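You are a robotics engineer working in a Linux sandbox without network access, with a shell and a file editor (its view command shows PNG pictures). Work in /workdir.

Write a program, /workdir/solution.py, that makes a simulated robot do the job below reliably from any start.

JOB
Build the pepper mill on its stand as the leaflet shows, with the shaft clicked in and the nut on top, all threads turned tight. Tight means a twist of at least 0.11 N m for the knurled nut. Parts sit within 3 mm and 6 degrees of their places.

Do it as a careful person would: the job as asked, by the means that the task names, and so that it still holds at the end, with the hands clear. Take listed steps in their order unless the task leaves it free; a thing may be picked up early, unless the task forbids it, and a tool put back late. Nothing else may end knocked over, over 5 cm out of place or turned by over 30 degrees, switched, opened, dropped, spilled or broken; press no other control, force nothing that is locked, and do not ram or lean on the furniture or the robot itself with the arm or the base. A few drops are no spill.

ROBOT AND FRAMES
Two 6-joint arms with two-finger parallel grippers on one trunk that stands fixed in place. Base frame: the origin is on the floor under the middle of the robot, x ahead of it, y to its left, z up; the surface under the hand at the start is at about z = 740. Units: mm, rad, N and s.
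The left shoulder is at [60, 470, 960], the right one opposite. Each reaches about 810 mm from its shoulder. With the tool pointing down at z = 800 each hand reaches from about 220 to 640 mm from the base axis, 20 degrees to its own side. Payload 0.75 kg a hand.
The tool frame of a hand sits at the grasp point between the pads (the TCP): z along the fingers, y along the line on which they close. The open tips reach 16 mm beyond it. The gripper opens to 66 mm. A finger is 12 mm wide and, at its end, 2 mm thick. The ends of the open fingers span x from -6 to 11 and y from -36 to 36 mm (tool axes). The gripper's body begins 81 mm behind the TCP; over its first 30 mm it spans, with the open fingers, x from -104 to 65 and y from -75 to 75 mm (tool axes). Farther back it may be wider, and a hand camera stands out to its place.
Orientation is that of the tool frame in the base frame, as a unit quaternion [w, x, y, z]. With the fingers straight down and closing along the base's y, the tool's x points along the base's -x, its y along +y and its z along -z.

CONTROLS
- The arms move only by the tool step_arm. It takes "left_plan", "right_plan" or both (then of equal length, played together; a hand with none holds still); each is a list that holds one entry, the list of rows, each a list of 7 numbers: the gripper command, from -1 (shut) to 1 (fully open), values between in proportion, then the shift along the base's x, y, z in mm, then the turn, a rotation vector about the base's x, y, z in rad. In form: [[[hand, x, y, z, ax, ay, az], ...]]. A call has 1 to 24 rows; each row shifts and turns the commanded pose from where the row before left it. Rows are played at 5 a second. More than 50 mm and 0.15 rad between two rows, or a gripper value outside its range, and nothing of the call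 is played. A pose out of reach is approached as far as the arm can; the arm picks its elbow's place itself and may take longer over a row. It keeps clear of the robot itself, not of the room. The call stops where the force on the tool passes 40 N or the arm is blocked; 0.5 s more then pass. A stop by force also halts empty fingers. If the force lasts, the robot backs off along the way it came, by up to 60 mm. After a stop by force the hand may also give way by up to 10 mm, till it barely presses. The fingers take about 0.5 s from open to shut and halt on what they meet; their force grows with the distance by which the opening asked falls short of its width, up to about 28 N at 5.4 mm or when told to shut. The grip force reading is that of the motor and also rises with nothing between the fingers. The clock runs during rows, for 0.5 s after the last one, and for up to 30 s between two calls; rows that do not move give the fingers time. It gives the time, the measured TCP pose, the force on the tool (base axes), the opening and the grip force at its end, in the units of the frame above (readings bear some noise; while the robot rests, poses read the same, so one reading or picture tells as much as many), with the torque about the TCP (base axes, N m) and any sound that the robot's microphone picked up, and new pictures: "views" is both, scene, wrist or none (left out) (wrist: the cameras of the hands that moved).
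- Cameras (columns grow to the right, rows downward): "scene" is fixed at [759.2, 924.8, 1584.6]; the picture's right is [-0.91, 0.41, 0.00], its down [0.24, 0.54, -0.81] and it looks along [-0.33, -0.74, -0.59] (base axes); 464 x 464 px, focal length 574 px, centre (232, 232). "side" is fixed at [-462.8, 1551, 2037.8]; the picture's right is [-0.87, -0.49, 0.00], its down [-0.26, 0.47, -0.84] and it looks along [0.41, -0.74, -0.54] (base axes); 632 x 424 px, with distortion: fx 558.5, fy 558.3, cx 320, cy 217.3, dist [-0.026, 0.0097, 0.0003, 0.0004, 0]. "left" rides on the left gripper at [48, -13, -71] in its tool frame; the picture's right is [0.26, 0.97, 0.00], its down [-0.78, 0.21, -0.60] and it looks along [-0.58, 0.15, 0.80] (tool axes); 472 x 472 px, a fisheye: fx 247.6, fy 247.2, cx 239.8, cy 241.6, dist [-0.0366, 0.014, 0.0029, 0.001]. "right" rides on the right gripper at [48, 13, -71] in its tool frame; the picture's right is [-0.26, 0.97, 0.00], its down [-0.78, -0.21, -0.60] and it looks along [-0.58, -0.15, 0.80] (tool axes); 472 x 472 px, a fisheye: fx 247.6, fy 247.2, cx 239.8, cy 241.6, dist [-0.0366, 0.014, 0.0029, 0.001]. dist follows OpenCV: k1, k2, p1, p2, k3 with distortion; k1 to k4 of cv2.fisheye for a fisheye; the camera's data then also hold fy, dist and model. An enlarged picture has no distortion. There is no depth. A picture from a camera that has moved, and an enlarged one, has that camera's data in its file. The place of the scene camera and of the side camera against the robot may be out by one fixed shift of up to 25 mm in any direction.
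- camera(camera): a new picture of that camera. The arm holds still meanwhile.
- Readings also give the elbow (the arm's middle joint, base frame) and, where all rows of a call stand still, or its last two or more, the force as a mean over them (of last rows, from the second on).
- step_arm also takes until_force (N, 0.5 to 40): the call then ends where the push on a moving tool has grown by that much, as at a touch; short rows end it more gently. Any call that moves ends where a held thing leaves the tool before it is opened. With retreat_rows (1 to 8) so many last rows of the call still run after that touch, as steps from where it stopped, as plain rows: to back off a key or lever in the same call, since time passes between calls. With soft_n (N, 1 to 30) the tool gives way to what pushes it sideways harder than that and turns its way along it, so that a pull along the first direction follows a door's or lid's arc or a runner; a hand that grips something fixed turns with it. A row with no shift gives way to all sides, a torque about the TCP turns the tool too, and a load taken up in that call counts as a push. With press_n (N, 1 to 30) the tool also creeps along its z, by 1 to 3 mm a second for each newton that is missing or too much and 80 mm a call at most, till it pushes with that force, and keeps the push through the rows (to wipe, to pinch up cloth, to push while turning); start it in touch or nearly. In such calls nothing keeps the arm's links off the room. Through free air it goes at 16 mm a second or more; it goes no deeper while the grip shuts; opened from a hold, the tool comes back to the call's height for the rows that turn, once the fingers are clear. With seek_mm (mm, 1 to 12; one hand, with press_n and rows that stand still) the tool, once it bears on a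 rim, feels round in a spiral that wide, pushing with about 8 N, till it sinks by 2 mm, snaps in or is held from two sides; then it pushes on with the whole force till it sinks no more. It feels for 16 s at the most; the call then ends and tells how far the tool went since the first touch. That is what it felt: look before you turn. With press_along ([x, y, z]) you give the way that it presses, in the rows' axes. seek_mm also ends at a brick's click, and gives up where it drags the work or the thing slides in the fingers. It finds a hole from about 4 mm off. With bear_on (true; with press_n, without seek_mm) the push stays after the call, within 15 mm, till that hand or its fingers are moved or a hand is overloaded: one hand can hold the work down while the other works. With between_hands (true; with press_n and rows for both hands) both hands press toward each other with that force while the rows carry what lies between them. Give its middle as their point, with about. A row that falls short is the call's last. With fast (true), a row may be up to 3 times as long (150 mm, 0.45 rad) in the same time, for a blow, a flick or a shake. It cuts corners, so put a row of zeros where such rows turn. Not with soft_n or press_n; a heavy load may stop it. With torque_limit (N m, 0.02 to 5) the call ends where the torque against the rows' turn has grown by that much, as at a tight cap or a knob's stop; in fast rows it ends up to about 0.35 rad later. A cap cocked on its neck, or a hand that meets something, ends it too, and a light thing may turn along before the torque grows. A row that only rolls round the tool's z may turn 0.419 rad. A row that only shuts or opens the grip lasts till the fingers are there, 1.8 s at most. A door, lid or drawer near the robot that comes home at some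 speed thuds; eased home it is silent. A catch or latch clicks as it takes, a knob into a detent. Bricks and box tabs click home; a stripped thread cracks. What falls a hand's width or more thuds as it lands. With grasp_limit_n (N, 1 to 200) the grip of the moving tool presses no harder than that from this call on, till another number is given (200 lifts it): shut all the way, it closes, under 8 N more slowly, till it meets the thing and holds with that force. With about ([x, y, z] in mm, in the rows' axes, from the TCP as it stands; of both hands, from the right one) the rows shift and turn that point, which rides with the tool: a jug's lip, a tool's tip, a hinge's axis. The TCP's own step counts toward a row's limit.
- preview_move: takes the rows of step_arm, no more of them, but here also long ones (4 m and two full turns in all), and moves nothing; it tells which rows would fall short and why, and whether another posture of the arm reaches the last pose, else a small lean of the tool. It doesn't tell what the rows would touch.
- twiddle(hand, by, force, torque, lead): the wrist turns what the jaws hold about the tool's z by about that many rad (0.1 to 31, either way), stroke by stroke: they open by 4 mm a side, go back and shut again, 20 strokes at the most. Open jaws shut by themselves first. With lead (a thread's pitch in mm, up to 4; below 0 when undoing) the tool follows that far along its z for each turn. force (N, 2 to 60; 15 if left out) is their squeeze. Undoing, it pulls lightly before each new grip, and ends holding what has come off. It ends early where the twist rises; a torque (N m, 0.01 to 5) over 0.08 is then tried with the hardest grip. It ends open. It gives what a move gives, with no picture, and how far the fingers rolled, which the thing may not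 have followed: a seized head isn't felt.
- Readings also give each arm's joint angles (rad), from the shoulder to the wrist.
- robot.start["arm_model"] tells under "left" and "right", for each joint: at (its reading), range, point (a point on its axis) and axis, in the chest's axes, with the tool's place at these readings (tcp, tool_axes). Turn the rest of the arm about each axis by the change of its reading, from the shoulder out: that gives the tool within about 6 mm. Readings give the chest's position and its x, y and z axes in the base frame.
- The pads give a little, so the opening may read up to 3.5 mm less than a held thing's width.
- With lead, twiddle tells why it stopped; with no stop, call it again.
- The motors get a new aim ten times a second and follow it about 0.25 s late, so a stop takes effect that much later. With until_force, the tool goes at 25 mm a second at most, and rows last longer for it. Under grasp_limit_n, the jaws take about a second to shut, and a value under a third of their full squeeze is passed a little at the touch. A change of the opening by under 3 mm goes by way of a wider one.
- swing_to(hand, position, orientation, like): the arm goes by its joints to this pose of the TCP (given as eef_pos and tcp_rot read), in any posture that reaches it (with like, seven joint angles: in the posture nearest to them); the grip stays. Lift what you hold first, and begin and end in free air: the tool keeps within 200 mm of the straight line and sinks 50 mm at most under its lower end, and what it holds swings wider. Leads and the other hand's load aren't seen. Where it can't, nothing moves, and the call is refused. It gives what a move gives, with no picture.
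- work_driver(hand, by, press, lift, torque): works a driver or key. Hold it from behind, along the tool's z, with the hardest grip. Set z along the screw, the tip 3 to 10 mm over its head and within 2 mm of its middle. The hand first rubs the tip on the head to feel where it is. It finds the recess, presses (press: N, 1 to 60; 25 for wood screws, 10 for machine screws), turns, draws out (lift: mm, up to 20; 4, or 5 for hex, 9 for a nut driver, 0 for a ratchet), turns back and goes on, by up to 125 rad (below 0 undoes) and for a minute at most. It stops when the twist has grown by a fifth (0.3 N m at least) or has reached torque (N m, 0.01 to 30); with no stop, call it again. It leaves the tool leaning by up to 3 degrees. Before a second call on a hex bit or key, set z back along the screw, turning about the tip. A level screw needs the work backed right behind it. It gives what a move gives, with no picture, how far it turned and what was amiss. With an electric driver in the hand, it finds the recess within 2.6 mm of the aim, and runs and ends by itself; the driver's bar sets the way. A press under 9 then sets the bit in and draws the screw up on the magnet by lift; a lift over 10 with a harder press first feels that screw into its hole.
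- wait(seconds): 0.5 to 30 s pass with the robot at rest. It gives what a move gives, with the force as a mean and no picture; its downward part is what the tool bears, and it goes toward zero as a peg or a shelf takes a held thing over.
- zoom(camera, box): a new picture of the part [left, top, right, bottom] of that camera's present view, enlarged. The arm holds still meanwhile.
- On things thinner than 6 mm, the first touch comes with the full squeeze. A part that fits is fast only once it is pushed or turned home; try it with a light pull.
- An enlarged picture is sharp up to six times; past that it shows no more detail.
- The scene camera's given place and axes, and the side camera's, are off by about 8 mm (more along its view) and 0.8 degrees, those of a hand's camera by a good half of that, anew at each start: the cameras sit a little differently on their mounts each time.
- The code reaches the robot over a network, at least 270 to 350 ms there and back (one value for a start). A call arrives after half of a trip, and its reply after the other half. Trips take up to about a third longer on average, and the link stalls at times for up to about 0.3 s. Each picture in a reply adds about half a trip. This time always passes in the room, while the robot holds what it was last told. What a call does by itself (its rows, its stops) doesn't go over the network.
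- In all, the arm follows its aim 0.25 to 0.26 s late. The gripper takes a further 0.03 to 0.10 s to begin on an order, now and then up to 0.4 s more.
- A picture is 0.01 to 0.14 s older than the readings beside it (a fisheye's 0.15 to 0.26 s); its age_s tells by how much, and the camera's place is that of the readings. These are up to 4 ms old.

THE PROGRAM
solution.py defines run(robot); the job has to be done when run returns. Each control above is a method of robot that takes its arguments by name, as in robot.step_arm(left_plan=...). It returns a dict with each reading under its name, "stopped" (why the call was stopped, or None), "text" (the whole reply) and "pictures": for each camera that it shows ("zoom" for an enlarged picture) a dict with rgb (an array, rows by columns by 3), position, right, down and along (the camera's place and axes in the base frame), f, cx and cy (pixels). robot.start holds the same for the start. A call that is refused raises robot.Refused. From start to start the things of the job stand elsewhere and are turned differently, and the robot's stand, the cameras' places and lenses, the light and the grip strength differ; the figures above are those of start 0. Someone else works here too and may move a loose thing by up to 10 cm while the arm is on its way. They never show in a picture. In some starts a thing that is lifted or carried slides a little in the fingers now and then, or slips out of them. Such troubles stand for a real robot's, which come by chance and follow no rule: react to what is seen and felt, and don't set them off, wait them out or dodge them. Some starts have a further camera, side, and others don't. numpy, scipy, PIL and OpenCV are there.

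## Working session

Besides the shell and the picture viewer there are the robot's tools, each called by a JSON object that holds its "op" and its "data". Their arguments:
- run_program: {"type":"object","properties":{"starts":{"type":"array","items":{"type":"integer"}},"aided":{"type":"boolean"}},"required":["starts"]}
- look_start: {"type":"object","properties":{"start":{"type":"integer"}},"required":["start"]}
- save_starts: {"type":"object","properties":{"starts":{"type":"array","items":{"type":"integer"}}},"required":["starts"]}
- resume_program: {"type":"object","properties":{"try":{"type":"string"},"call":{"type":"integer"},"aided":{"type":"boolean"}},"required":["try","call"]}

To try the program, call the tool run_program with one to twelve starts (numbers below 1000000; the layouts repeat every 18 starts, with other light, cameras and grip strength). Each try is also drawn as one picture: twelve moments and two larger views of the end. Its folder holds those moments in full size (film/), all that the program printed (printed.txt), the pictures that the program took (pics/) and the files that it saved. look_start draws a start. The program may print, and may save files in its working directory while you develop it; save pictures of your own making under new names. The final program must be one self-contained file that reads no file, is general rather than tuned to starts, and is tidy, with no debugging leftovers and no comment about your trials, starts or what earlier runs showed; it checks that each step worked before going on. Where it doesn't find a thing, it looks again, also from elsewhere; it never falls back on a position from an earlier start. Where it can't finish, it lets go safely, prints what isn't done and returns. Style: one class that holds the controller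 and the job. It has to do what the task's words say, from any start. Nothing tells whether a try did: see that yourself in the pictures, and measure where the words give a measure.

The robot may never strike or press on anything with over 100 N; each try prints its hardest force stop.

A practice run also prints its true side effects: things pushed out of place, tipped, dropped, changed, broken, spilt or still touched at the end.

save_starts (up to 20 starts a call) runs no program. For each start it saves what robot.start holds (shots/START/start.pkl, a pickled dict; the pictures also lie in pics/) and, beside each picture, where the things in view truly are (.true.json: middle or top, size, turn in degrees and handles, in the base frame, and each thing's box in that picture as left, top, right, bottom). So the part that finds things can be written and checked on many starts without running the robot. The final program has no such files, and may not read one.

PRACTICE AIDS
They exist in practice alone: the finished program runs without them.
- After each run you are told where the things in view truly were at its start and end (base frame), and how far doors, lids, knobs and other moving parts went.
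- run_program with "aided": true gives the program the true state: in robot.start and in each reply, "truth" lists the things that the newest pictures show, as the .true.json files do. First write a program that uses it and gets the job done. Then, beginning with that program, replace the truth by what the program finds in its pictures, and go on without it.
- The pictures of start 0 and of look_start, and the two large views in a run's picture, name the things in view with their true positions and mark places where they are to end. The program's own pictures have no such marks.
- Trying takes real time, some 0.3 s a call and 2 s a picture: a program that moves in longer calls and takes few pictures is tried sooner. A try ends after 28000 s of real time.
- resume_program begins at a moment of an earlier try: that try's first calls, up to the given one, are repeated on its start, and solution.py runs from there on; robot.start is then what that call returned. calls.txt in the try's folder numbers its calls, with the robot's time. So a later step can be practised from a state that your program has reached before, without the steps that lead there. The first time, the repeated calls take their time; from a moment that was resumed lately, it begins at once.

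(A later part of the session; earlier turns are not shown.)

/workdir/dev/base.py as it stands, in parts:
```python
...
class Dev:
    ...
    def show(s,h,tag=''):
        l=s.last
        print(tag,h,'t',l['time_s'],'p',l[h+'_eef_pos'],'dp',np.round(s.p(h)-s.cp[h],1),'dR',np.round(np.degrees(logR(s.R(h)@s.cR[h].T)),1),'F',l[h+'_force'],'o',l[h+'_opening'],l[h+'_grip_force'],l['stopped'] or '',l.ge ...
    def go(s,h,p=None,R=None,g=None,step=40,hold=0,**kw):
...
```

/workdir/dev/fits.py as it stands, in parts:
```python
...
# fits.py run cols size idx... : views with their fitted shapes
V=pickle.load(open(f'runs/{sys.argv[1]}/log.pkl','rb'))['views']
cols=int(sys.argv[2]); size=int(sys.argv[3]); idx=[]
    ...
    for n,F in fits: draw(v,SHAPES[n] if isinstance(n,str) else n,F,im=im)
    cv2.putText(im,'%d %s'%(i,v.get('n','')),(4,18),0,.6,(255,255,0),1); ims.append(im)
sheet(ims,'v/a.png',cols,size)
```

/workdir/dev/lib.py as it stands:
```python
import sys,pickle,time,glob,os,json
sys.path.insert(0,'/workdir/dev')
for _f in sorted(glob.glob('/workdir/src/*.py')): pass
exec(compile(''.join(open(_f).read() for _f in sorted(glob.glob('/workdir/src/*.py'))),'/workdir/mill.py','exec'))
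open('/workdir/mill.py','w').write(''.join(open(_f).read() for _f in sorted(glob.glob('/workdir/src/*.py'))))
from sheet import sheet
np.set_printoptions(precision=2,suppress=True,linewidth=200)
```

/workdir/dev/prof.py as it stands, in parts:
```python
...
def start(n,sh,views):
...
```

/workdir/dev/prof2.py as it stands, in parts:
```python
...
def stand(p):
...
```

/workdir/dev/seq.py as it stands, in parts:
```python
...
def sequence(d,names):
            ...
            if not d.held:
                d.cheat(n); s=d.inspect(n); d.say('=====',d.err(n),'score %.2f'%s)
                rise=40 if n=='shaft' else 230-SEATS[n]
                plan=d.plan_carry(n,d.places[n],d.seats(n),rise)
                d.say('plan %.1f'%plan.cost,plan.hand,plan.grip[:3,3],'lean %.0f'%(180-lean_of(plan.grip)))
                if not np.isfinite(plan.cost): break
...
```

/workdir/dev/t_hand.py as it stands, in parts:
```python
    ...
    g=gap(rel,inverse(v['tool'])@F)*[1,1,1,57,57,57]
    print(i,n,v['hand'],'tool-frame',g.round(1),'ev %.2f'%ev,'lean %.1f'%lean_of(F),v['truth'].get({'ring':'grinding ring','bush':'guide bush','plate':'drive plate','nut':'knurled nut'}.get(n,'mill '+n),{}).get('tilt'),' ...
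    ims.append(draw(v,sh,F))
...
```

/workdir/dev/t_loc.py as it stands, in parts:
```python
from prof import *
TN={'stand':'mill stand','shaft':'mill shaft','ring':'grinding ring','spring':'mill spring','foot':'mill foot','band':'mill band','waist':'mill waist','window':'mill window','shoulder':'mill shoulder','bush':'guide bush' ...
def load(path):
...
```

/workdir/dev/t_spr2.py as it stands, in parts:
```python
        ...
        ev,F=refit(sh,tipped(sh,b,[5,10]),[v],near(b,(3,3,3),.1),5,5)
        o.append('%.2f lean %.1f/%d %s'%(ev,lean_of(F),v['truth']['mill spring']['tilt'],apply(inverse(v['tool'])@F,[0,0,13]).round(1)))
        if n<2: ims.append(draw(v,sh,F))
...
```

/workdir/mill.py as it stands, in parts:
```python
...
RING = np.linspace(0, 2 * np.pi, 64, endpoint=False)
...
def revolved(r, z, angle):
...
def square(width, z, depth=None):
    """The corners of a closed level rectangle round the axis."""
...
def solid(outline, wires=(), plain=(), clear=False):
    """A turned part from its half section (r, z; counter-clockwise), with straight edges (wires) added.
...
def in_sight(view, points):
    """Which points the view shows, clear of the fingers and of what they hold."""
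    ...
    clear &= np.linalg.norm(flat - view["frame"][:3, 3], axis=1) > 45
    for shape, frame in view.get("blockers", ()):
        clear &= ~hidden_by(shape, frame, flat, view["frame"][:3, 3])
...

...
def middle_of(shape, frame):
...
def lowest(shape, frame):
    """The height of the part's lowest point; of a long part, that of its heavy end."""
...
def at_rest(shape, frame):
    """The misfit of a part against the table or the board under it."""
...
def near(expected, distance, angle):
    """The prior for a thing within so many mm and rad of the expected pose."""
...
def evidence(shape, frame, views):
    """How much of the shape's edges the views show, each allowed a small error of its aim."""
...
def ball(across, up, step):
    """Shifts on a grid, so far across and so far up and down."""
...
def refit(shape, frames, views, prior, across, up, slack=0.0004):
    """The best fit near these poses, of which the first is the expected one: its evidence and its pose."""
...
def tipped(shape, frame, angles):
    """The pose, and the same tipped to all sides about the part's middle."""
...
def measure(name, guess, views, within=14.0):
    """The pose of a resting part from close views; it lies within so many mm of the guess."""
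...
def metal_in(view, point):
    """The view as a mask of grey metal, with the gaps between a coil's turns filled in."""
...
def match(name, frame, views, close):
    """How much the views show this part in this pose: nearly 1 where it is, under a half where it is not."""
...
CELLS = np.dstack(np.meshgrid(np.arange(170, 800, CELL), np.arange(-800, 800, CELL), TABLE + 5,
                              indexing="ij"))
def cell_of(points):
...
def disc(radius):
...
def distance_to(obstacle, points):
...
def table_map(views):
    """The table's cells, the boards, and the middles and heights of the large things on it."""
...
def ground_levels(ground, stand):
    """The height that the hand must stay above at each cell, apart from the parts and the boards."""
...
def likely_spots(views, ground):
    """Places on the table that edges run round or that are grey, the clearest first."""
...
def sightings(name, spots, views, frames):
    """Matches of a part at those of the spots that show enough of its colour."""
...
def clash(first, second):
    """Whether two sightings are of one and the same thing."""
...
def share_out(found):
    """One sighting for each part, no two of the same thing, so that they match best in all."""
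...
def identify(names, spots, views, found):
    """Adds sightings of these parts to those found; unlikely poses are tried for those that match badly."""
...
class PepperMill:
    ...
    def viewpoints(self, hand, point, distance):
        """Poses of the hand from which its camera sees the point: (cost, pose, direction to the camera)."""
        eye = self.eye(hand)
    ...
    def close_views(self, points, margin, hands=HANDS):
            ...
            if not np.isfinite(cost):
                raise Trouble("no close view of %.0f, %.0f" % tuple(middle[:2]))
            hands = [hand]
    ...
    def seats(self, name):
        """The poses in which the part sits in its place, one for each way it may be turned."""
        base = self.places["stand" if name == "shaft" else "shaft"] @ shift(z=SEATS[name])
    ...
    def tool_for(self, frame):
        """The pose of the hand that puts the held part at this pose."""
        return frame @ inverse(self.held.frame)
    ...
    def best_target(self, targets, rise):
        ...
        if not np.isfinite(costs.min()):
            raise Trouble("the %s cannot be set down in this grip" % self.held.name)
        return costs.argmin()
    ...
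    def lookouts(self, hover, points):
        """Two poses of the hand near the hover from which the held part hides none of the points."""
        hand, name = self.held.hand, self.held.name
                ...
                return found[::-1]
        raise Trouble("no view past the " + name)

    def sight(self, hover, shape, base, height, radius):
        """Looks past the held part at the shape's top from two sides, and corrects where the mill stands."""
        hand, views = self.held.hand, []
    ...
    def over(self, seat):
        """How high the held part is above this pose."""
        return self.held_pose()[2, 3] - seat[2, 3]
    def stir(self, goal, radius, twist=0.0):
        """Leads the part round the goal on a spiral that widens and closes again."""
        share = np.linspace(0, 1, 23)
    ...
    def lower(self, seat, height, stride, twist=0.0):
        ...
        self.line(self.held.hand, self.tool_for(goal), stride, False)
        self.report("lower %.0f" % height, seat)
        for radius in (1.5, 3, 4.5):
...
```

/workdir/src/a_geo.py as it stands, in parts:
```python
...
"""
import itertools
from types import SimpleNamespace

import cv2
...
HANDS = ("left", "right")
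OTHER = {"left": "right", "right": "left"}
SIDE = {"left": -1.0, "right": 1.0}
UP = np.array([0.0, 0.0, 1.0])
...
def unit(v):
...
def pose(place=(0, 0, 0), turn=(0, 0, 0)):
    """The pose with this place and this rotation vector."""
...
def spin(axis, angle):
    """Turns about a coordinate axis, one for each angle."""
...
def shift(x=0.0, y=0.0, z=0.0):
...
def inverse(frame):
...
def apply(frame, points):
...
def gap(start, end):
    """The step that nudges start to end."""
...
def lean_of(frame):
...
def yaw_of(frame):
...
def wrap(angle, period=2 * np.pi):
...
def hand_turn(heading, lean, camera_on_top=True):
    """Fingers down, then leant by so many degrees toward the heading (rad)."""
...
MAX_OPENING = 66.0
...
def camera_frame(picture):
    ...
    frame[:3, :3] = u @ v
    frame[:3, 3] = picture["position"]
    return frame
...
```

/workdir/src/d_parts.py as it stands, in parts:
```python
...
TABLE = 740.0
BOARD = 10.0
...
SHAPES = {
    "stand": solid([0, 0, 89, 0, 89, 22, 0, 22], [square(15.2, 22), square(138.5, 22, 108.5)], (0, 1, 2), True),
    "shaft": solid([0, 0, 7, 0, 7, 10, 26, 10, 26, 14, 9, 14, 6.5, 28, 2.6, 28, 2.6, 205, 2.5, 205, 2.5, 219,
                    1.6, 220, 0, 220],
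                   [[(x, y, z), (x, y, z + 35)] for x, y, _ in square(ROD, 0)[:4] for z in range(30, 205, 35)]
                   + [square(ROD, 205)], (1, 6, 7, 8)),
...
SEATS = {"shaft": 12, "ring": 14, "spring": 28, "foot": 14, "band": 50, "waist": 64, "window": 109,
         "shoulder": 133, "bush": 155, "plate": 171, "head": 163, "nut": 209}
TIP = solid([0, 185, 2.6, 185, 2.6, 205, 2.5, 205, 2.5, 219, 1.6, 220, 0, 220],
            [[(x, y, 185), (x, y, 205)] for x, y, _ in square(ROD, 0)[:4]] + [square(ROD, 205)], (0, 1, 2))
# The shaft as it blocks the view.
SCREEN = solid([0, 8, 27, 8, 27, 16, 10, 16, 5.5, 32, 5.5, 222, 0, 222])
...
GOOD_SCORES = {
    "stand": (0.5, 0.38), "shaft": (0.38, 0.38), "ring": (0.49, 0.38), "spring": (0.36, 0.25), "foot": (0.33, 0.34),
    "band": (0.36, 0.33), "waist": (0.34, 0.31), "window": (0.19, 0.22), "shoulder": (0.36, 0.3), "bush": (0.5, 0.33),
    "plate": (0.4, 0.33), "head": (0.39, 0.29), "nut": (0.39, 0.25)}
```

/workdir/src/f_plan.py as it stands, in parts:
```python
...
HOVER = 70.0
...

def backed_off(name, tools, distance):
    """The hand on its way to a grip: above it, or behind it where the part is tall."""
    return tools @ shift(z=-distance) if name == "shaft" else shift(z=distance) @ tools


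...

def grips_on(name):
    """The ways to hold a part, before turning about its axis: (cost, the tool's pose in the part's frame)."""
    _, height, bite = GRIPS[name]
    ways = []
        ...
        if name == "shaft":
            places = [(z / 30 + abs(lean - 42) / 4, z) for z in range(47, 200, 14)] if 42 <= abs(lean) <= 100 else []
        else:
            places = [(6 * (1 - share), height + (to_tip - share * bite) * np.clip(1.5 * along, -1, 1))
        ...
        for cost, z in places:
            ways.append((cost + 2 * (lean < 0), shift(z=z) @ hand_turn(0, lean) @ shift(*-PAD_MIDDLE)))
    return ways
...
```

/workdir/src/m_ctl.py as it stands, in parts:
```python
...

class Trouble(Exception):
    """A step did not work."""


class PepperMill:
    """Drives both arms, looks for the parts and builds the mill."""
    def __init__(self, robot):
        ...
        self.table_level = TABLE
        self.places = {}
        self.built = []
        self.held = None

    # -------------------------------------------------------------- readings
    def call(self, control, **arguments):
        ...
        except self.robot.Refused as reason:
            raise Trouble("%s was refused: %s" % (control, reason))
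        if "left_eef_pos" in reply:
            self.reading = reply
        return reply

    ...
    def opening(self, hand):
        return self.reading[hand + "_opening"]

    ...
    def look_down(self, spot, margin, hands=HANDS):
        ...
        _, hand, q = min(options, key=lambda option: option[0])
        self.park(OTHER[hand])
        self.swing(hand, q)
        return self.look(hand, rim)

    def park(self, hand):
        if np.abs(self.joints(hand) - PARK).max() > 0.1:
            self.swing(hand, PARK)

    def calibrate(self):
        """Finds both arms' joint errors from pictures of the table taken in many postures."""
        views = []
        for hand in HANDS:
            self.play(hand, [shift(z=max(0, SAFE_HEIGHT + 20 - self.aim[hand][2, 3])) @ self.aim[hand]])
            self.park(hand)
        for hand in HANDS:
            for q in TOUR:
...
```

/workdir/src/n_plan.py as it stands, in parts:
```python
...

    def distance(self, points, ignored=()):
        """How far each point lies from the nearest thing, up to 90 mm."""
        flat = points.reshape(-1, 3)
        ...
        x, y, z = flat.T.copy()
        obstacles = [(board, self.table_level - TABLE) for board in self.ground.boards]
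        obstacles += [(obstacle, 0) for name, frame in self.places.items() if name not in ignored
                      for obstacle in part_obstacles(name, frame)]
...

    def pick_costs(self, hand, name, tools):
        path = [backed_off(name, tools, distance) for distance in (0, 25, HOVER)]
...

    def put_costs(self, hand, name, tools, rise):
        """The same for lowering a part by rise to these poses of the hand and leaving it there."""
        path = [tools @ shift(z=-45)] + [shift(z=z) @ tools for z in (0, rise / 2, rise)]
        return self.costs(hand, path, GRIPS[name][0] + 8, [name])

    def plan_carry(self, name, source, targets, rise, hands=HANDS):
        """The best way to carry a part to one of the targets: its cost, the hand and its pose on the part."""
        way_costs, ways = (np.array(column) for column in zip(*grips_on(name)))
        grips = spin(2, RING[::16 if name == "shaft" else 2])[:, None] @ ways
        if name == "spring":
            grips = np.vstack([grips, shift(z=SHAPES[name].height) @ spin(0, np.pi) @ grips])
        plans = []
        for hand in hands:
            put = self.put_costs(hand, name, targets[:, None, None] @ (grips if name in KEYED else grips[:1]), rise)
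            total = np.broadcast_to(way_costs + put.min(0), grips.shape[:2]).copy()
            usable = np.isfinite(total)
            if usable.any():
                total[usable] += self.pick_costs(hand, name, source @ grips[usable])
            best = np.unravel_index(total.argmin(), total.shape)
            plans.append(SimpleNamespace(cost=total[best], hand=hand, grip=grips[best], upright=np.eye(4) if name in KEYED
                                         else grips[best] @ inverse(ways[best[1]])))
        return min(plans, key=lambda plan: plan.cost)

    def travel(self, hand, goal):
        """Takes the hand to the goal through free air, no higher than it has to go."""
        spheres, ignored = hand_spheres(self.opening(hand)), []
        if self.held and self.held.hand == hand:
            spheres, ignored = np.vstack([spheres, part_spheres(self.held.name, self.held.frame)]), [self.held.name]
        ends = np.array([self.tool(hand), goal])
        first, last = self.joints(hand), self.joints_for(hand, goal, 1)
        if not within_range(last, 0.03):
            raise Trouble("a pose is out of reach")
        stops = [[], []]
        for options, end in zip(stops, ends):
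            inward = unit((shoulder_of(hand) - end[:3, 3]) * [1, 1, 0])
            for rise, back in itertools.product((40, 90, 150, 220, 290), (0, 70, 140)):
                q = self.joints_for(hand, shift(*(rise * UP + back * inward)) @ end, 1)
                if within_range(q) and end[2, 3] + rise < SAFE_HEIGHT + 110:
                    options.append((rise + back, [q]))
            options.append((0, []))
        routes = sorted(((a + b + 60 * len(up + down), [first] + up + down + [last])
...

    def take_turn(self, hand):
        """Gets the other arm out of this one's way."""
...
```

```bash
cd /workdir; cut -c1-220 runs/019_start9/log.txt | sed -n 14,70p; cat dev/prof.py | head -40
```

```text
[45 80s] stirred shaft [ 0.4  5.1 12.   1.3 -0.6  0. ] F [-8.8, -3.6, 10.0] o 4.3 true [ 7. 10.  9.] tilt 7 yaw -13.0
[46 83s] press shaft [ 1.5  9.5 10.2  2.  -1.   0.3] F [-7.2, -1.4, 15.1] o 4.3 true [ 8. 21.  6.] tilt 13 yaw -11.0
[47 86s] press shaft [ 1.9 11.4  9.   2.4 -1.1  0.6] F [-7.3, 1.0, 16.6] o 4.3 true [ 8. 26.  5.] tilt 15 yaw -10.0
[48 90s] press shaft [ 2.6 13.7  7.9  2.9 -1.2  0.5] F [-7.8, 0.8, 19.3] o 4.3 true [10. 31.  3.] tilt 19 yaw -10.0
[52 94s] left [('stand', [357.0, -65.0, 751.0], 0), ('shaft', [366.0, -32.0, 865.0], 19)]
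[52 94s] CHECKPOINT put_shaft
[59 104s] ===== ring e[ 2.7 -0.9  1.6] lean 0.2/0 score 0.40
[59 104s] plan 6.1 right [-1.15 -5.76 18.92] lean 42
[61 107s] pick ring moved [-0.96 -0.24 -0.32 -0.01  0.01  0.  ] 0.40312688357752224
[64 112s] at grip right [ 324.6 -309.9  761.2] [-0.1 -0.   1.1  0.1  0.2  0.1] F [-6.6, -3.8, 4.8] M [-0.13, 0.22, 0.08] o 48.0 0.0
[65 114s] shut right [ 325.5 -309.5  760. ] [ 0.8  0.3 -0.1  0.  -0.2  0.2] F [-3.3, -1.5, 3.4] M [-0.08, 0.25, 0.01] o 0.0 22.0
[66 116s] lifted right [ 325.8 -309.1  801.7]  F [9.0, 3.7, -5.7] M [0.14, -0.25, -0.05] o 0.0 22.3
[67 116s] in hand ring [ 1.83  0.91 -0.17 -0.03  0.04  0.  ] 0.03 0.01
[67 116s] CHECKPOINT held_ring
[69 118s] in hand ring [ 0.32 -0.41 -0.03  0.01  0.01 -0.  ] 0.08 0.00
[72 121s] sight [-3.21  1.56 -1.11 -0.   -0.   -0.01] 0.06 0.02
[80 131s] above ring [ -1.4  -0.3 206.9  -0.1   0.3   0.2] F [-11.4, -7.6, -2.8] o 0.0 true [ -79. -279.  -28.] tilt 0 yaw 127.0
[81 133s] lower 198 ring [  0.1   0.1 197.4  -0.2   0.3   0.2] F [2.6, 1.0, 3.9] o 0.0 true [ -79. -279.  -28.] tilt 0 yaw 127.0
[82 134s] lower 192 ring [ -0.1  -0.1 193.9  -0.1   0.    0. ] F [12.5, 8.5, 1.0] o 0.0 true [ -79. -279.  -28.] tilt 0 yaw 127.0
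[83 136s] lower 183 ring [ -0.3   0.1 182.5  -0.2   0.3  -0.1] F [2.3, 1.7, 3.4] o 0.0 true [ -79. -279.  -28.] tilt 0 yaw 127.0
[84 141s] lower 12 ring [ 0.1  1.2 16.8  0.3 -0.1 -0.1] F [-6.6, -7.4, 9.4] o 0.0 true [ -79. -279.  -28.] tilt 0 yaw 127.0
[85 147s] stirred ring [-0.2  1.1 15.1  0.4  0.1  0.1] F [-3.1, 0.0, 2.2] o 0.0 true [ -79. -279.  -28.] tilt 0 yaw 127.0
[86 152s] stirred ring [ 0.4  2.4 16.1  0.4 -0.   0.2] F [-2.0, -1.2, 4.7] o 0.0 true [ -79. -279.  -28.] tilt 0 yaw 127.0
[87 158s] stirred ring [ 0.9 -0.4 12.5 -0.  -0.1  0.1] F [-1.0, -0.2, 0.7] o 0.0 true [ -79. -279.  -28.] tilt 0 yaw 127.0
[95 168s] down ring [ 1.7  4.7  9.1  1.3 -0.4 -0.2] F [-10.2, -11.0, 20.4] o 0.0 true [ -79. -279.  -28.] tilt 0 yaw 127.0
[96 173s] home ring [ 2.7 -1.8 -4.6 -0.3 -0.5  0.2] F [-3.1, -1.4, 1.6] o 0.0 true [ -79. -279.  -28.] tilt 0 yaw 127.0
[100 178s] left [('stand', [357.0, -65.0, 751.0], 0), ('shaft', [329.0, -49.0, 863.0], 26), ('ring', [278.0, -344.0, 747.0], 0)]
[100 178s] CHECKPOINT put_ring
[106 185s] ===== spring e[ 3.4 -1.9 -0.1] lean 0.2/0 score 0.31
[106 185s] plan 5.7 right [ 5.97 -0.   20.46] lean 44
[108 188s] pick spring moved [-2.47  1.52 -0.49  0.06  0.09  0.  ] 0.33310343133002773
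[111 194s] at grip right [ 432.1 -545.1  759.5] [-0.5 -0.2 -0.1 -0.1  0.1 -0.2] F [-8.6, 4.2, 5.6] M [0.2, 0.12, 0.0] o 26.9 0.1
[112 195s] shut right [ 432.  -545.2  759.2] [-0.5 -0.4 -0.5 -0.3  0.   0.1] F [-8.1, 3.4, 5.0] M [0.09, 0.02, -0.04] o 10.9 28.2
[113 197s] lifted right [ 430.3 -544.9  802. ]  F [10.3, -5.3, -6.3] M [-0.22, -0.18, -0.07] o 10.9 28.2
[114 197s] in hand spring [-0.41 -0.77 -0.53 -1.04  4.19  0.39] 0.80 0.20
[114 197s] CHECKPOINT held_spring
[117 200s] in hand spring [-0.47 -0.69  0.05 -1.74  4.04  0.01] 0.79 0.11
[120 203s] sight [ 4.3   2.01 -2.17  0.   -0.    0.04] 0.07 0.02
[122 207s] above spring [  0.3  -0.2 192.8  -0.4  -0.1  -0.2] F [1.3, 2.0, 3.6] o 10.9 true [  1.    4.  189.5] tilt 13 yaw -156.0
[123 209s] lower 184 spring [  0.1   1.  183.4   0.1   0.    0.1] F [1.2, 0.8, 3.8] o 10.9 true [  1.    5.  179.5] tilt 13 yaw -156.0
[124 211s] lower 178 spring [  0.2   0.7 179.    0.2  -0.4   0.3] F [1.9, 1.6, 4.4] o 10.9 true [  1.    5.  175.5] tilt 13 yaw -156.0
[125 213s] lower 169 spring [ -0.8  -0.1 167.    0.1   0.1   0.2] F [0.1, 0.6, 3.7] o 11.0 true [  0.    4.  163.5] tilt 13 yaw -156.0
[126 217s] lower 12 spring [ 1.5  0.3 11.6  0.4 -0.3  0. ] F [1.4, 1.6, 3.8] o 10.9 true [3.  4.  6.5] tilt 13 yaw -153.0
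[130 222s] down spring [ 1.5  1.1 -2.9  0.6 -0.3 -0.1] F [0.2, 0.9, 4.5] o 10.9 true [ 3.   5.  -7.5] tilt 13 yaw -153.0
[131 228s] home spring [-0.   0.9 -4.6  0.2 -0.2 -0. ] F [-4.3, -2.9, 0.8] o 10.9 true [ 1.   4.  -9.5] tilt 13 yaw -153.0
[135 232s] left [('stand', [357.0, -65.0, 751.0], 0), ('ring', [278.0, -344.0, 747.0], 0), ('spring', [368.0, -77.0, 768.0], 90)]
[135 232s] CHECKPOINT put_spring
[143 243s] ===== foot e[ 4.4 -0.2  1.3] lean 0.2/0 score 0.34
[143 243s] plan 5.5 left [-0.   -3.38 26.44] lean 54
[147 250s] pick foot moved [-0.12 -0.81  0.5   0.01  0.    0.  ] 0.34453287210550393
[151 257s] at grip left [505.2 441.9 766.9] [ 0.2  0.7 -0.8  0.5 -0.2  0.1] F [-6.5, -3.1, 4.5] M [-0.07, -0.03, 0.08] o 66.0 0.1
[152 259s] shut left [505.1 441.6 766.1] [ 0.1  0.4 -1.6  0.4  0.1  0. ] F [-2.4, -0.8, 3.1] M [0.0, 0.06, -0.12] o 53.7 27.9
[153 261s] lifted left [505.2 441.4 806.6]  F [9.5, 1.9, -6.6] M [0.21, -0.16, 0.2] o 54.9 0.0
[154 261s] in hand foot [ 1.45 -0.75 -1.09  1.44  1.02  0.  ] 0.13 0.05
[154 261s] CHECKPOINT held_foot
[155 262s] STOPPED swing_to stopped (left hand): the held thing left the tool; the commanded pose is now the measured one
[155 262s] swing_to ['stopped (left hand): the held thing left the tool; the commanded pose is now the measured one']
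import sys; sys.path.insert(0,'/workdir/dev')
from lib import *
def draw(v,shape,frame,k=1,color=(0,255,0),im=None):
    if im is None: im=cv2.resize((255*(v['rgb']/255.)**.75).astype(np.uint8),None,fx=k,fy=k,interpolation=cv2.INTER_CUBIC)
    P,px,n=visible_edges(shape,frame,v)
    for p in (px+.5)*k-.5: cv2.circle(im,tuple(np.round(p*8).astype(int).tolist()),7,color,-1,cv2.LINE_AA,3)
    return im
G={
'foot':[16.7,0,27.5,0,28,4,28.1,14,28.2,25,27.4,32,25.7,35,23.5,36,20.3,36,20.3,40,19.3,41,16.7,41],
'band':[16.5,5,21,5,21,0,25,0,26.8,3,27.5,7,26.8,11,25,14,20.5,14,20.5,18.2,19.7,19,16.5,19],
'waist':[16.5,5,21,5,21,0,26.5,0,24.3,10,23.3,22.5,24.3,35,26.5,45,20.5,45,20.5,49.2,19.7,50,16.5,50],
'window':[16.5,5,21,5,21,0,27,0,27,24,20.5,24,20.5,29,16.5,29],
'shoulder':[16.5,5,21,5,21,0,26.5,0,27.7,5,28,10,27,18,25,25,23,29,21.5,30,16.5,30],
'head':[4,5,14,5,14,0,21,0,25.5,7,27.7,14,28,20,26.3,28,22.5,35,17,41,10,44.7,4,46],
'bush':[4,0,16.2,0,16.2,9,19.5,9,19.5,15.5,19,16,4,16],
'plate':[3,0,13,0,13,3,6.5,3,6.5,12,3,12],
'nut':[2.5,0,11,0,11,12,9,15.5,5,17.3,0,18,0,10,2.5,10],
'ring':[9,0,15,0,16,1,16,13,15,14,10,14,9,13],
'spring':[4.4,0,6,0,6,22,4.4,22],
}
IDX={'foot':[0,1,2,3],'shoulder':[4,5,6,7,8],'window':[9,10,11,12,13],'head':[14],'waist':[19,20,21,22],'nut':[23,24,25,26],'band':[28,29,31],'plate':[36,37,38],'bush':[39,40,41],'spring':[49,50,51,52],'ring':[53,54,55,56]}
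def mk(n,o): return solid(o,clear=n=='window',plain=(5,) if n=='plate' else ())
def small(v,k):
    w=dict(v); w.pop('slopes',0); w.pop('maps',0); w['rgb']=cv2.resize(v['rgb'],None,fx=1/k,fy=1/k,interpolation=cv2.INTER_AREA)
    for key in('f','fy','cx','cy'):
        if key in w: w[key]=v[key]/k
    return w
def start(n,sh,views):
    c=np.array(views[0]['truth'][views[0]['name']]['centre']); best=(-1,)
    g=np.arange(-12,12.1,1); S=np.array([(x,y,z) for x in g for y in g for z in(-2,0,2)])
    sv=[small(v,4) for v in views]
    for t,a in [(0,0)]+([(19,a) for a in range(0,360,20)] if n=='waist' else []):
        F=pose(c,np.radians(t)*np.array([np.cos(np.radians(a)),np.sin(np.radians(a)),0]))@shift(z=-sh.height/2)
        s=sweep(sh,F,sv,S)
        if s.max()>best[0]: best=(s.max(),shift(*S[s.argmax()])@F)
    return best[1],c
if __name__=='__main__':
    V=pickle.load(open('runs/012_start9/log.pkl','rb'))['views']; out=[]; R={}
    for n in sys.argv[1:]:
        views=[V[i] for i in IDX[n]]; o=np.reshape(G[n],(-1,2)).astype(float); sh=mk(n,o)
```

```bash
cd /workdir; cp -r src src_bak2; python3 - <<'EOF'
import re
def sub(path, old, new, count=1):
    s=open(path).read()
    assert s.count(old)>=1,(path,old)
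    open(path,'w').write(s.replace(old,new) if count==0 else s.replace(old,new,count))
# ---- f_plan
sub('src/f_plan.py','''def backed_off(name, tools, distance):
    """The hand on its way to a grip: above it, or behind it where the part is tall."""
    return tools @ shift(z=-distance) if name == "shaft" else shift(z=distance) @ tools
''','''def backed_off(tools, distance, tall):
    """The hand on its way to a grip: above it, or behind it where something tall stands there."""
    way = -UP if tall else unit(tools[..., 2, :3] * [1, 0, 1])
    out = tools.copy()
    out[..., :3, 3] += distance * (tools[..., :3, :3] @ way[..., None])[..., 0]
    return out
''')
sub('src/f_plan.py','''def grips_on(name):
    """The ways to hold a part, before turning about its axis: (cost, the tool's pose in the part's frame)."""
''','''def grips_on(name, final):
    """The ways to hold a part, before turning about its axis: (cost, the tool's pose in the part's frame).

    For the final move the shaft is held low and steeply, so that it can be pressed home.
    """
''')
sub('src/f_plan.py','''            places = [(z / 30 + abs(lean - 42) / 4, z) for z in range(47, 200, 14)] if 42 <= abs(lean) <= 100 else []
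''','''            places = [(z / 30 + abs(abs(lean) - 42) / 8, z) for z in range(47, 48 if final else 160, 14)
                      if 42 <= abs(lean) <= (46 if final else 100)]
''')
sub('src/f_plan.py','cost + 2 * (lean < 0)','cost + (6 if final else 2) * (lean < 0)')
# ---- m_ctl
sub('src/m_ctl.py','''class Trouble(Exception):
    """A step did not work."""


''','')
sub('src/m_ctl.py','''        self.places = {}
        self.built = []
        self.held = None
''','''        self.sightings = []
        self.places = {}
        self.built = []
        self.held = None
        self.clicked = False
''')
sub('src/m_ctl.py','''            raise Trouble("%s was refused: %s" % (control, reason))
        if "left_eef_pos" in reply:
            self.reading = reply
''','''            raise Trouble("%s was refused: %s" % (control, reason)) from reason
        if "left_eef_pos" in reply:
            self.reading = reply
        for sound in re.findall(r"\\b(snap|pop)\\b", reply["text"]):
            self.clicked = sound == "snap"
''')
sub('src/a_geo.py','import itertools\n','import itertools\nimport re\n')
sub('src/m_ctl.py','''        self.park(OTHER[hand])
        self.swing(hand, q)
        return self.look(hand, rim)

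    def park(self, hand):
        if np.abs(self.joints(hand) - PARK).max() > 0.1:
            self.swing(hand, PARK)
''','''        self.park(OTHER[hand])
        self.go(hand, q)
        return dict(self.look(hand, rim), blockers=[(SHAPES[name], self.places[name]) for name in self.built])

    def go(self, hand, q):
        """Goes to a posture high above the table."""
        if self.ground:
            self.travel(hand, self.tool_at(hand, q))
        elif self.swing(hand, q):
            raise Trouble("the arm was stopped on its way")

    def park(self, hand):
        if np.abs(self.joints(hand) - PARK).max() > 0.1:
            self.go(hand, PARK)
''')
# ---- n_plan
s=open('src/n_plan.py').read()
a=s.index('    def pick_costs'); b=s.index('    def travel')
s=s[:a]+'''    def put_costs(self, hand, name, tools, rise):
        """The same for lowering a part by rise to these poses of the hand and leaving it there."""
        path = [tools @ shift(z=-45)] + [shift(z=z) @ tools for z in (0, rise / 2, rise)]
        return self.costs(hand, path, GRIPS[name][0] + 8, [name])

    def grips_for(self, name, targets, rise, final):
        """All grips on a part, and for each hand what it costs to set it down so at the best of the targets."""
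        way_costs, ways = (np.array(column) for column in zip(*grips_on(name, final)))
        grips = spin(2, RING[::16 if name == "shaft" else 2])[:, None] @ ways
        tools = targets[:, None, None] @ (grips if final and name in KEYED else grips[:1])
        return grips, {hand: np.broadcast_to(way_costs + self.put_costs(hand, name, tools, rise).min(0), grips.shape[:2])
                       for hand in HANDS}

    def plan_pick(self, name, source, grips, put_costs, on_mill=False):
        """The best way to take a part from this pose: its cost, the hand, the part's pose and the grip on it."""
        sources = [source] + [source @ shift(z=SHAPES[name].height) @ spin(0, np.pi)] * (name == "spring")
        plans = []
        for hand, frame in itertools.product(HANDS, sources):
            total = put_costs[hand].copy()
            usable = np.isfinite(total)
            if usable.any():
                path = [backed_off(frame @ grips[usable], distance, on_mill or name == "shaft") for distance in (0, 25, HOVER)]
                total[usable] += self.costs(hand, path, opening_for(name), [name])
            best = np.unravel_index(total.argmin(), total.shape)
            plans.append(SimpleNamespace(cost=total[best], hand=hand, frame=frame, grip=grips[best], on_mill=on_mill))
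        return min(plans, key=lambda plan: plan.cost)

    def free_spots(self, name, source):
        """Level places on the table or a board that are clear of all things, the handiest first."""
        inner = cv2.erode(self.ground.table.astype(np.uint8), disc(SHAPES[name].radius + 40)) > 0
        spots = CELLS[::12, ::12][inner[::12, ::12]]
        rims = spots[:, None] + revolved(SHAPES[name].radius + 14, 0, RING[::4])
        on_board = np.min([distance_to(board, rims) for board in self.ground.boards[:2]], axis=0) < 0
        spots[:, 2] = self.table_level + BOARD * on_board[:, 0]
        above = spots[:, None] + revolved(np.array([[0], [22], [45]]) + SHAPES[name].radius / 2, 11, RING[::4]).reshape(-1, 3)
        room = self.distance(above, [name], False).min(1)
        spots = spots[(on_board.all(1) | ~on_board.any(1)) & (room > 10) & (self.ground.levels[cell_of(spots)] == TABLE)]
        handy = np.r_[400, self.places["stand"][1, 3] / 2]
        return sorted(spots, key=lambda s: np.linalg.norm(s[:2] - handy) + 0.4 * np.linalg.norm(s[:2] - source[:2, 3]))

    def plan_relay(self, name, source, onward):
        """A place to move the part to, upright or else lying, from which a grip for the onward move is open.

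        Gives the plan for taking it and the poses in which it may be set down.
        """
        shape, options = SHAPES[name], []
        spots = self.free_spots(name, source)[:40]
        ways = [(np.eye(4), RING[::2], spots)]
        if lean_of(source) > 100 and name != "shaft":
            ways = [(spin(2, bearing) @ spin(1, np.pi / 2), RING[::32], spots[::4]) for bearing in RING[::4]]
        for turn, spins, places in ways:
            found = len(options)
            for spot in places:
                rest = shift(*(spot - [*middle_of(shape, turn)[:2], lowest(shape, turn)])) @ turn
                targets = rest @ spin(2, spins)
                plan = self.plan_pick(name, source, *self.grips_for(name, targets, 40, False))
                if np.isfinite(plan.cost):
                    options.append((plan.cost + min(self.plan_pick(name, rest, *onward).cost, 100), plan, targets))
                if sum(option[0] < 100 for option in options[found:]) >= (5 if len(ways) == 1 else 2):
                    break
        if not options:
            raise Trouble("no grip on the %s is within reach" % name)
        return min(options, key=lambda option: option[0])[1:]

'''+s[b:]
s=s[:s.index('    def take_turn')].rstrip()+'\n\n'
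s=s.replace('''    def distance(self, points, ignored=()):
        """How far each point lies from the nearest thing, up to 90 mm."""''','''    def distance(self, points, ignored=(), boards=True):
        """How far each point lies from the nearest thing, up to 90 mm."""''')
s=s.replace("for board in self.ground.boards]\n        obstacles +=","for board in self.ground.boards[0 if boards else 2:]]\n        obstacles +=")
open('src/n_plan.py','w').write(s)
EOF
cat > src/o_pick.py <<'EOF'
    # -------------------------------------------------------------- finding a part

    def look_around(self):
        rows = [[(x, y) for x in (355, 585)[::(-1) ** n]] for n, y in enumerate(range(575, -576, -230))]
        return [self.look_down(spot, 150) for row in rows for spot in row]

    def survey(self):
        """Calibrates the arms, maps the table and notes where the parts lie."""
        tour = self.calibrate()
        for _ in range(3):
            views = self.look_around()
            ground = table_map(tour + views)
            self.sightings = identify(SEARCH_ORDER, list(likely_spots(views, ground)) + ground.middles, tour + views, [])
            self.share()
            if "stand" in self.places:
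                ground.levels = ground_levels(ground, self.places["stand"])
                self.ground = ground
                return
        raise Trouble("the stand is nowhere to be seen")

    def share(self):
        """Gives each loose part the place of its best sighting; tilt and height count only from near by."""
        best = share_out(self.sightings)
        for name in SHAPES.keys() - set(self.built):
            self.places.pop(name, None)
            if name in best:
                frame = best[name].frame
                rough = best[name].score < MEASURED and name not in ("shaft", "stand")
                self.places[name] = shift(*middle_of(SHAPES[name], frame)[:2], TABLE + BOARD / 2) if rough else frame

    def note(self, name, frame):
        """Takes it as sure that the part is at this pose, or (None) that it is at none of the places seen."""
        self.sightings = [sighting for sighting in self.sightings if sighting.name != name]
        if frame is not None:
            self.sightings.insert(0, SimpleNamespace(name=name, frame=frame, score=MEASURED))
        self.share()

    def viewpoints(self, hand, point, distance):
        """Poses of the hand from which its camera sees the point: (cost, pose, direction to the camera)."""
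        eye = self.eye(hand)
        ways = [(hand_turn(heading, lean), eye[:3, :3] @ [0, -np.sin(off), np.cos(off)])
                for heading in RING[::4] for lean in (0, 20, 42) for off in (0, 0.45)]
        tools = np.array([shift(*(point - apply(turn, eye[:3, 3] + distance * ray))) @ turn for turn, ray in ways])
        costs = self.costs(hand, [tools], MAX_OPENING)
        travel = np.abs(self.joints_for(hand, tools, 1) - self.joints(hand)).sum(1)
        return costs + 0.3 * np.nan_to_num(travel), tools, unit((tools @ eye)[:, :3, 3] - point)

    def close_views(self, point, margin, preferred=None):
        """Two enlarged pictures of a place, a slanting one and one from another side, both by one hand."""
        views, first = [], None
        for _ in range(2):
            options = []
            for hand, distance in itertools.product([views[0]["hand"]] if views else HANDS, (170, 220, 300)):
                costs, tools, towards = self.viewpoints(hand, point, distance)
                if first is None:
                    costs += 12 * np.abs(towards[:, 2] - 0.72) - 8 * (hand == preferred)
                else:
                    costs += 20 * np.abs(np.arccos(np.clip(towards @ first, -1, 1)) - 0.75) ** 2
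                    costs += 10 * np.maximum(0.72 - towards[:, 2], 0)
                for k in np.argsort(costs)[:6]:
                    sight = point + towards[k] * np.arange(45, distance - 30, 6)[:, None]
                    blocked = 6 * (self.distance(sight) < 8).any()
                    options.append((costs[k] + distance / 40 + blocked, hand, tools[k], towards[k]))
            cost, hand, tool, first = min(options, key=lambda option: option[0])
            if not np.isfinite(cost):
                raise Trouble("no close view of %.0f, %.0f" % tuple(point[:2]))
            self.park(OTHER[hand])
            self.travel(hand, tool)
            if self.grip[hand] < 1:
                self.set_jaws(hand, MAX_OPENING)
            views.append(self.look(hand, point, margin))
        return views

    def inspect(self, name, preferred):
        """Measures a loose part from near by. Gives whether it is there."""
        shape, frame = SHAPES[name], self.places[name]
        views = self.close_views(middle_of(shape, frame), shape.radius + 25 * (name != "stand"), preferred)
        frame = measure(name, frame, views)
        score = match(name, frame, views, True)
        self.seen("inspect", name, frame, views, score, evidence(shape, frame, views))  # dev
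        if score < 0.5:
            return False
        self.note(name, frame)
        self.table_level = TABLE + 2.5 * at_rest(shape, frame)
        return True

    def find(self, name, preferred=None):
        """Measures a loose part; where it is not at its last place, searches ever more widely."""
        last, wrong = self.places.get(name), []
        for stage in ("known", "nearby", "everywhere", "again"):
            if stage != "known":
                if stage == "nearby" and last is None:
                    continue
                views = self.look_around() if stage != "nearby" else [
                    self.look_down(last[:3, 3] + [0, y, 0], 130) for y in (-45, 45)]
                spots = [spot for spot in list(likely_spots(views, self.ground)) + self.ground.middles
                         if stage != "everywhere" or all(np.linalg.norm((spot - other)[:2]) > 14 for other in wrong)]
                self.note(name, None)
                self.sightings = identify([name], spots, views, self.sightings)
                self.share()
                self.say(stage, name, [(s.frame[:2, 3].round(), round(s.score, 2)) for s in self.sightings if s.name == name])  # dev
            for _ in range(2):
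                sighting = share_out(self.sightings).get(name)
                if sighting is None:
                    break
                if self.inspect(name, preferred):
                    return
                wrong.append(middle_of(SHAPES[name], sighting.frame))
                self.sightings = [s for s in self.sightings if s.name != name or not clash(s, sighting)]
                self.share()
        raise Trouble("the %s is nowhere to be found" % name)

    # -------------------------------------------------------------- taking a part and setting it down

    def held_pose(self):
        return self.tool(self.held.hand) @ self.held.frame

    def tool_for(self, frame):
        """The pose of the hand that puts the held part at this pose."""
        return frame @ inverse(self.held.frame)

    def hold_at(self, frame, within):
        return self.settle(self.held.hand, self.tool_for(frame), within, self.held.frame[:3, 3])

    def gripping(self):
        """Whether the fingers press on something as wide as the held part."""
        hand, width = self.held.hand, GRIPS[self.held.name][0]
        return max(width - 6, 2) < self.opening(hand) < width + 2 and self.reading[hand + "_grip_force"] > 3

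    def check_grip(self):
        if not self.gripping():
            raise Trouble("the %s is not in the fingers" % self.held.name)

    def grasp(self, name, plan):
        """Closes the fingers on a part in the planned grip, after a last look at it."""
        hand, shape, frame = plan.hand, SHAPES[name], plan.frame
        tall = plan.on_mill or name == "shaft"
        clear = 24 if tall else shape.height * abs(frame[2, 2]) + 2 * shape.radius * np.hypot(*frame[2, :2])
        self.park(OTHER[hand])
        self.travel(hand, backed_off(frame @ plan.grip, HOVER, tall))
        self.set_jaws(hand, opening_for(name))
        self.line(hand, backed_off(frame @ plan.grip, clear + 4, tall))
        view = self.look(hand, middle_of(shape, frame), shape.radius + 12)
        if name == "spring" and lean_of(frame) > 45:
            view = metal_in(view, frame[:3, 3])
        score, frame = refit(shape, [frame], [view], near(frame, (3, 3, 0.8), 0.005), 6, 1, 0.001)
        self.seen("grasp", name, frame, [view], score, gap(plan.frame, frame))  # dev
        if score < 0.4 * GOOD_SCORES[name][1]:
            raise Trouble("the %s is no longer there" % name)
        tool = frame @ plan.grip
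        self.line(hand, backed_off(tool, max(clear - 6, 8), tall), 7)
        self.line(hand, backed_off(tool, 2, tall), 7)
        self.settle(hand, tool, 1.0, tries=4)
        self.where(hand, "at grip", tool)  # dev
        if np.linalg.norm(gap(tool, self.tool(hand))[:3]) > 5:
            raise Trouble("the fingers cannot get round the " + name)
        self.set_jaws(hand, 0)
        self.where(hand, "shut", tool)  # dev
        grip = plan.grip.copy()
        grip[:3, 3] += grip[:3, [0, 2]] @ (inverse(tool) @ self.tool(hand))[[0, 2], 3]
        self.held = SimpleNamespace(hand=hand, name=name, frame=inverse(grip))
        self.check_grip()

    def pick(self, name, plan):
        self.grasp(name, plan)
        self.line(plan.hand, shift(z=35) @ self.tool(plan.hand))
        self.check_grip()
        self.see_held()
        self.note(name, None)

    def see_held(self):
        """Measures how the part lies in the fingers, between which it may slide and swivel."""
        hand, name = self.held.hand, self.held.name
        shape = SHAPES[name]
        view = self.look(hand, middle_of(shape, self.held_pose()), shape.radius + 10)
        pads, before = view["tool"] @ shift(*PAD_MIDDLE), view["tool"] @ self.held.frame
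        play = {"shaft": (0.004, 0.03, 0.004), "spring": (0.004, 0.01, 0.004)}.get(name, (0.012, 0.04, 0.012))
        for slide, swivels in ((1, (0,)), (3, (0, -0.1, 0.1, -0.2, 0.2, -0.3, 0.3))):
            def prior(frame, slack=np.r_[2, 1, 2, play] * [slide, 1, slide, 1, slide, 1]):
                return gap(np.eye(4), inverse(pads) @ frame @ inverse(before) @ pads) / slack

            frames = [pads @ spin(1, angle) @ inverse(pads) @ before for angle in swivels]
            score, frame = refit(shape, frames, [view], prior, 2 + 2 * slide, 1 + 2 * slide)
            self.seen("in hand", name, frame, [view], score, prior(frame, 1))  # dev
            if score > (0.7 if slide == 1 else 0.35) * GOOD_SCORES[name][1]:
                self.held.frame = inverse(view["tool"]) @ frame
                return
        if name != "spring":
            raise Trouble("the %s is not seen in the fingers" % name)

    def best_target(self, targets, rise):
        costs = self.put_costs(self.held.hand, self.held.name, self.tool_for(targets), rise)
        if not np.isfinite(costs.min()):
            raise Trouble("the %s cannot be set down in this grip" % self.held.name)
        return costs.argmin()

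    def let_go(self):
        """Takes the strain off, opens the fingers a little and draws them back."""
        hand, name = self.held.hand, self.held.name
        self.line(hand, self.tool(hand), free=False)
        self.places[name], self.held = self.held_pose(), None
        self.set_jaws(hand, max(self.opening(hand), GRIPS[name][0]) + 10)
        self.line(hand, self.tool(hand) @ shift(z=-45), 9)

    def set_down(self, targets):
        """Leaves the held part on the table in the handiest of these poses."""
        hand, name = self.held.hand, self.held.name
        self.travel(hand, self.tool_for(shift(z=35) @ targets[self.best_target(targets, 40)]))
        self.check_grip()
        self.see_held()
        rest = targets[self.best_target(targets, 40)]
        self.line(hand, self.tool_for(shift(z=9) @ rest), 8)
        self.hold_at(shift(z=6) @ rest, 1.5)
        self.line(hand, self.tool_for(shift(z=-3.5) @ rest), 2, False)
        self.report("set down", rest)  # dev
        self.let_go()
        self.note(name, rest)

    def fetch(self, name):
        """Takes a part in a grip that brings it to its seat; where none is open, moves it elsewhere first."""
        for _ in range(4):
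            onward = self.grips_for(name, self.seats(name), self.rise(name) + 10, True)
            guess = name in self.places and self.plan_pick(name, self.places[name], *onward)
            self.find(name, guess.hand if guess and np.isfinite(guess.cost) else None)
            plan = self.plan_pick(name, self.places[name], *onward)
            self.say("plan", name, plan.cost, plan.hand, plan.grip[:3, 3], "lean %.0f" % (180 - lean_of(plan.grip)), plan.grip[2, 0] > 0)  # dev
            if np.isfinite(plan.cost):
                self.pick(name, plan)
                return
            plan, targets = self.plan_relay(name, self.places[name], onward)
            self.say("relay", plan.cost, plan.hand, plan.grip[:3, 3], "lean %.0f" % (180 - lean_of(plan.grip)), targets[0][:3, 2:].T)  # dev
            self.pick(name, plan)
            self.set_down(targets)
        raise Trouble("no grip brings the %s to its seat" % name)

EOF
cat > src/p_put.py <<'EOF'
    # -------------------------------------------------------------- putting a part in its place

    def shaft_seat(self):
        return self.places["shaft"] if self.built else self.places["stand"] @ shift(z=SEATS["shaft"])

    def seats(self, name):
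        """The poses in which the part sits in its place, one for each way it may be turned."""
        return self.shaft_seat() @ shift(z=SEATS[name] * (name != "shaft")) @ spin(2, RING[::16 if name in KEYED else 2])

    @staticmethod
    def rise(name):
        """How high over its seat a part is just clear of the stand or of the shaft's tip."""
        return 22 - SEATS[name] if name == "shaft" else SHAPES["shaft"].height - SEATS[name]

    def on_mill(self, frame):
        """Whether a part at this pose is on the shaft, or the shaft in the stand."""
        x, y, z = (frame - self.shaft_seat())[:3, 3]
        return np.hypot(x, y) < 16 and z < (SHAPES["shaft"].height + 2 if self.built else 12)

    def blockers(self, held):
        """What hides the mill: the held part at this pose, and the head."""
        shape = SCREEN if self.held.name == "shaft" else SHAPES[self.held.name]
        return [(shape, held)] + [(SHAPES["head"], self.places[name]) for name in self.built if name == "head"]

    def lookouts(self, hover, points):
        """Two poses of the hand near the hover from which the held part hides none of the points."""
        hand, name = self.held.hand, self.held.name
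        offsets = sorted(ball(110, 0, 7), key=np.linalg.norm)
        frames = np.array([shift(*offset) @ hover for offset in offsets if np.linalg.norm(offset) > SHAPES[name].radius])
        tools, found = self.tool_for(frames), []
        usable = self.costs(hand, [tools], self.opening(hand)) < 16
        for frame, tool in zip(frames[usable], tools[usable]):
            view = dict(self.lens[hand], tool=tool, frame=tool @ self.eye(hand), opening=self.opening(hand),
                        blockers=self.blockers(frame)[:1])
            if all(np.linalg.norm(gap(tool, other)) > 34 for other in found) and in_sight(view, points).all():
                found.append(tool)
            if len(found) == 2:
                return found[::-1]
        raise Trouble("no view past the " + name)

    def sight(self, hover):
        """Looks past the held part at the shaft's tip, or the stand's hole, and corrects where the mill stands."""
        hand, views = self.held.hand, []
        base, shape, radius, least = ("shaft", TIP, 7, 0.14) if self.built else ("stand", HOLE, 13, 0.14)
        before = self.places[base]
        rim = apply(before, revolved(np.array([[radius], [radius / 2]]), shape.height, RING[::4]).reshape(-1, 3))
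        for tool in self.lookouts(hover, rim):
            if views:
                self.line(hand, tool)
            else:
                self.travel(hand, tool)
            self.check_grip()
            views.append(self.look(hand, rim, 6))
            views[-1]["blockers"] = self.blockers(views[-1]["tool"] @ self.held.frame)
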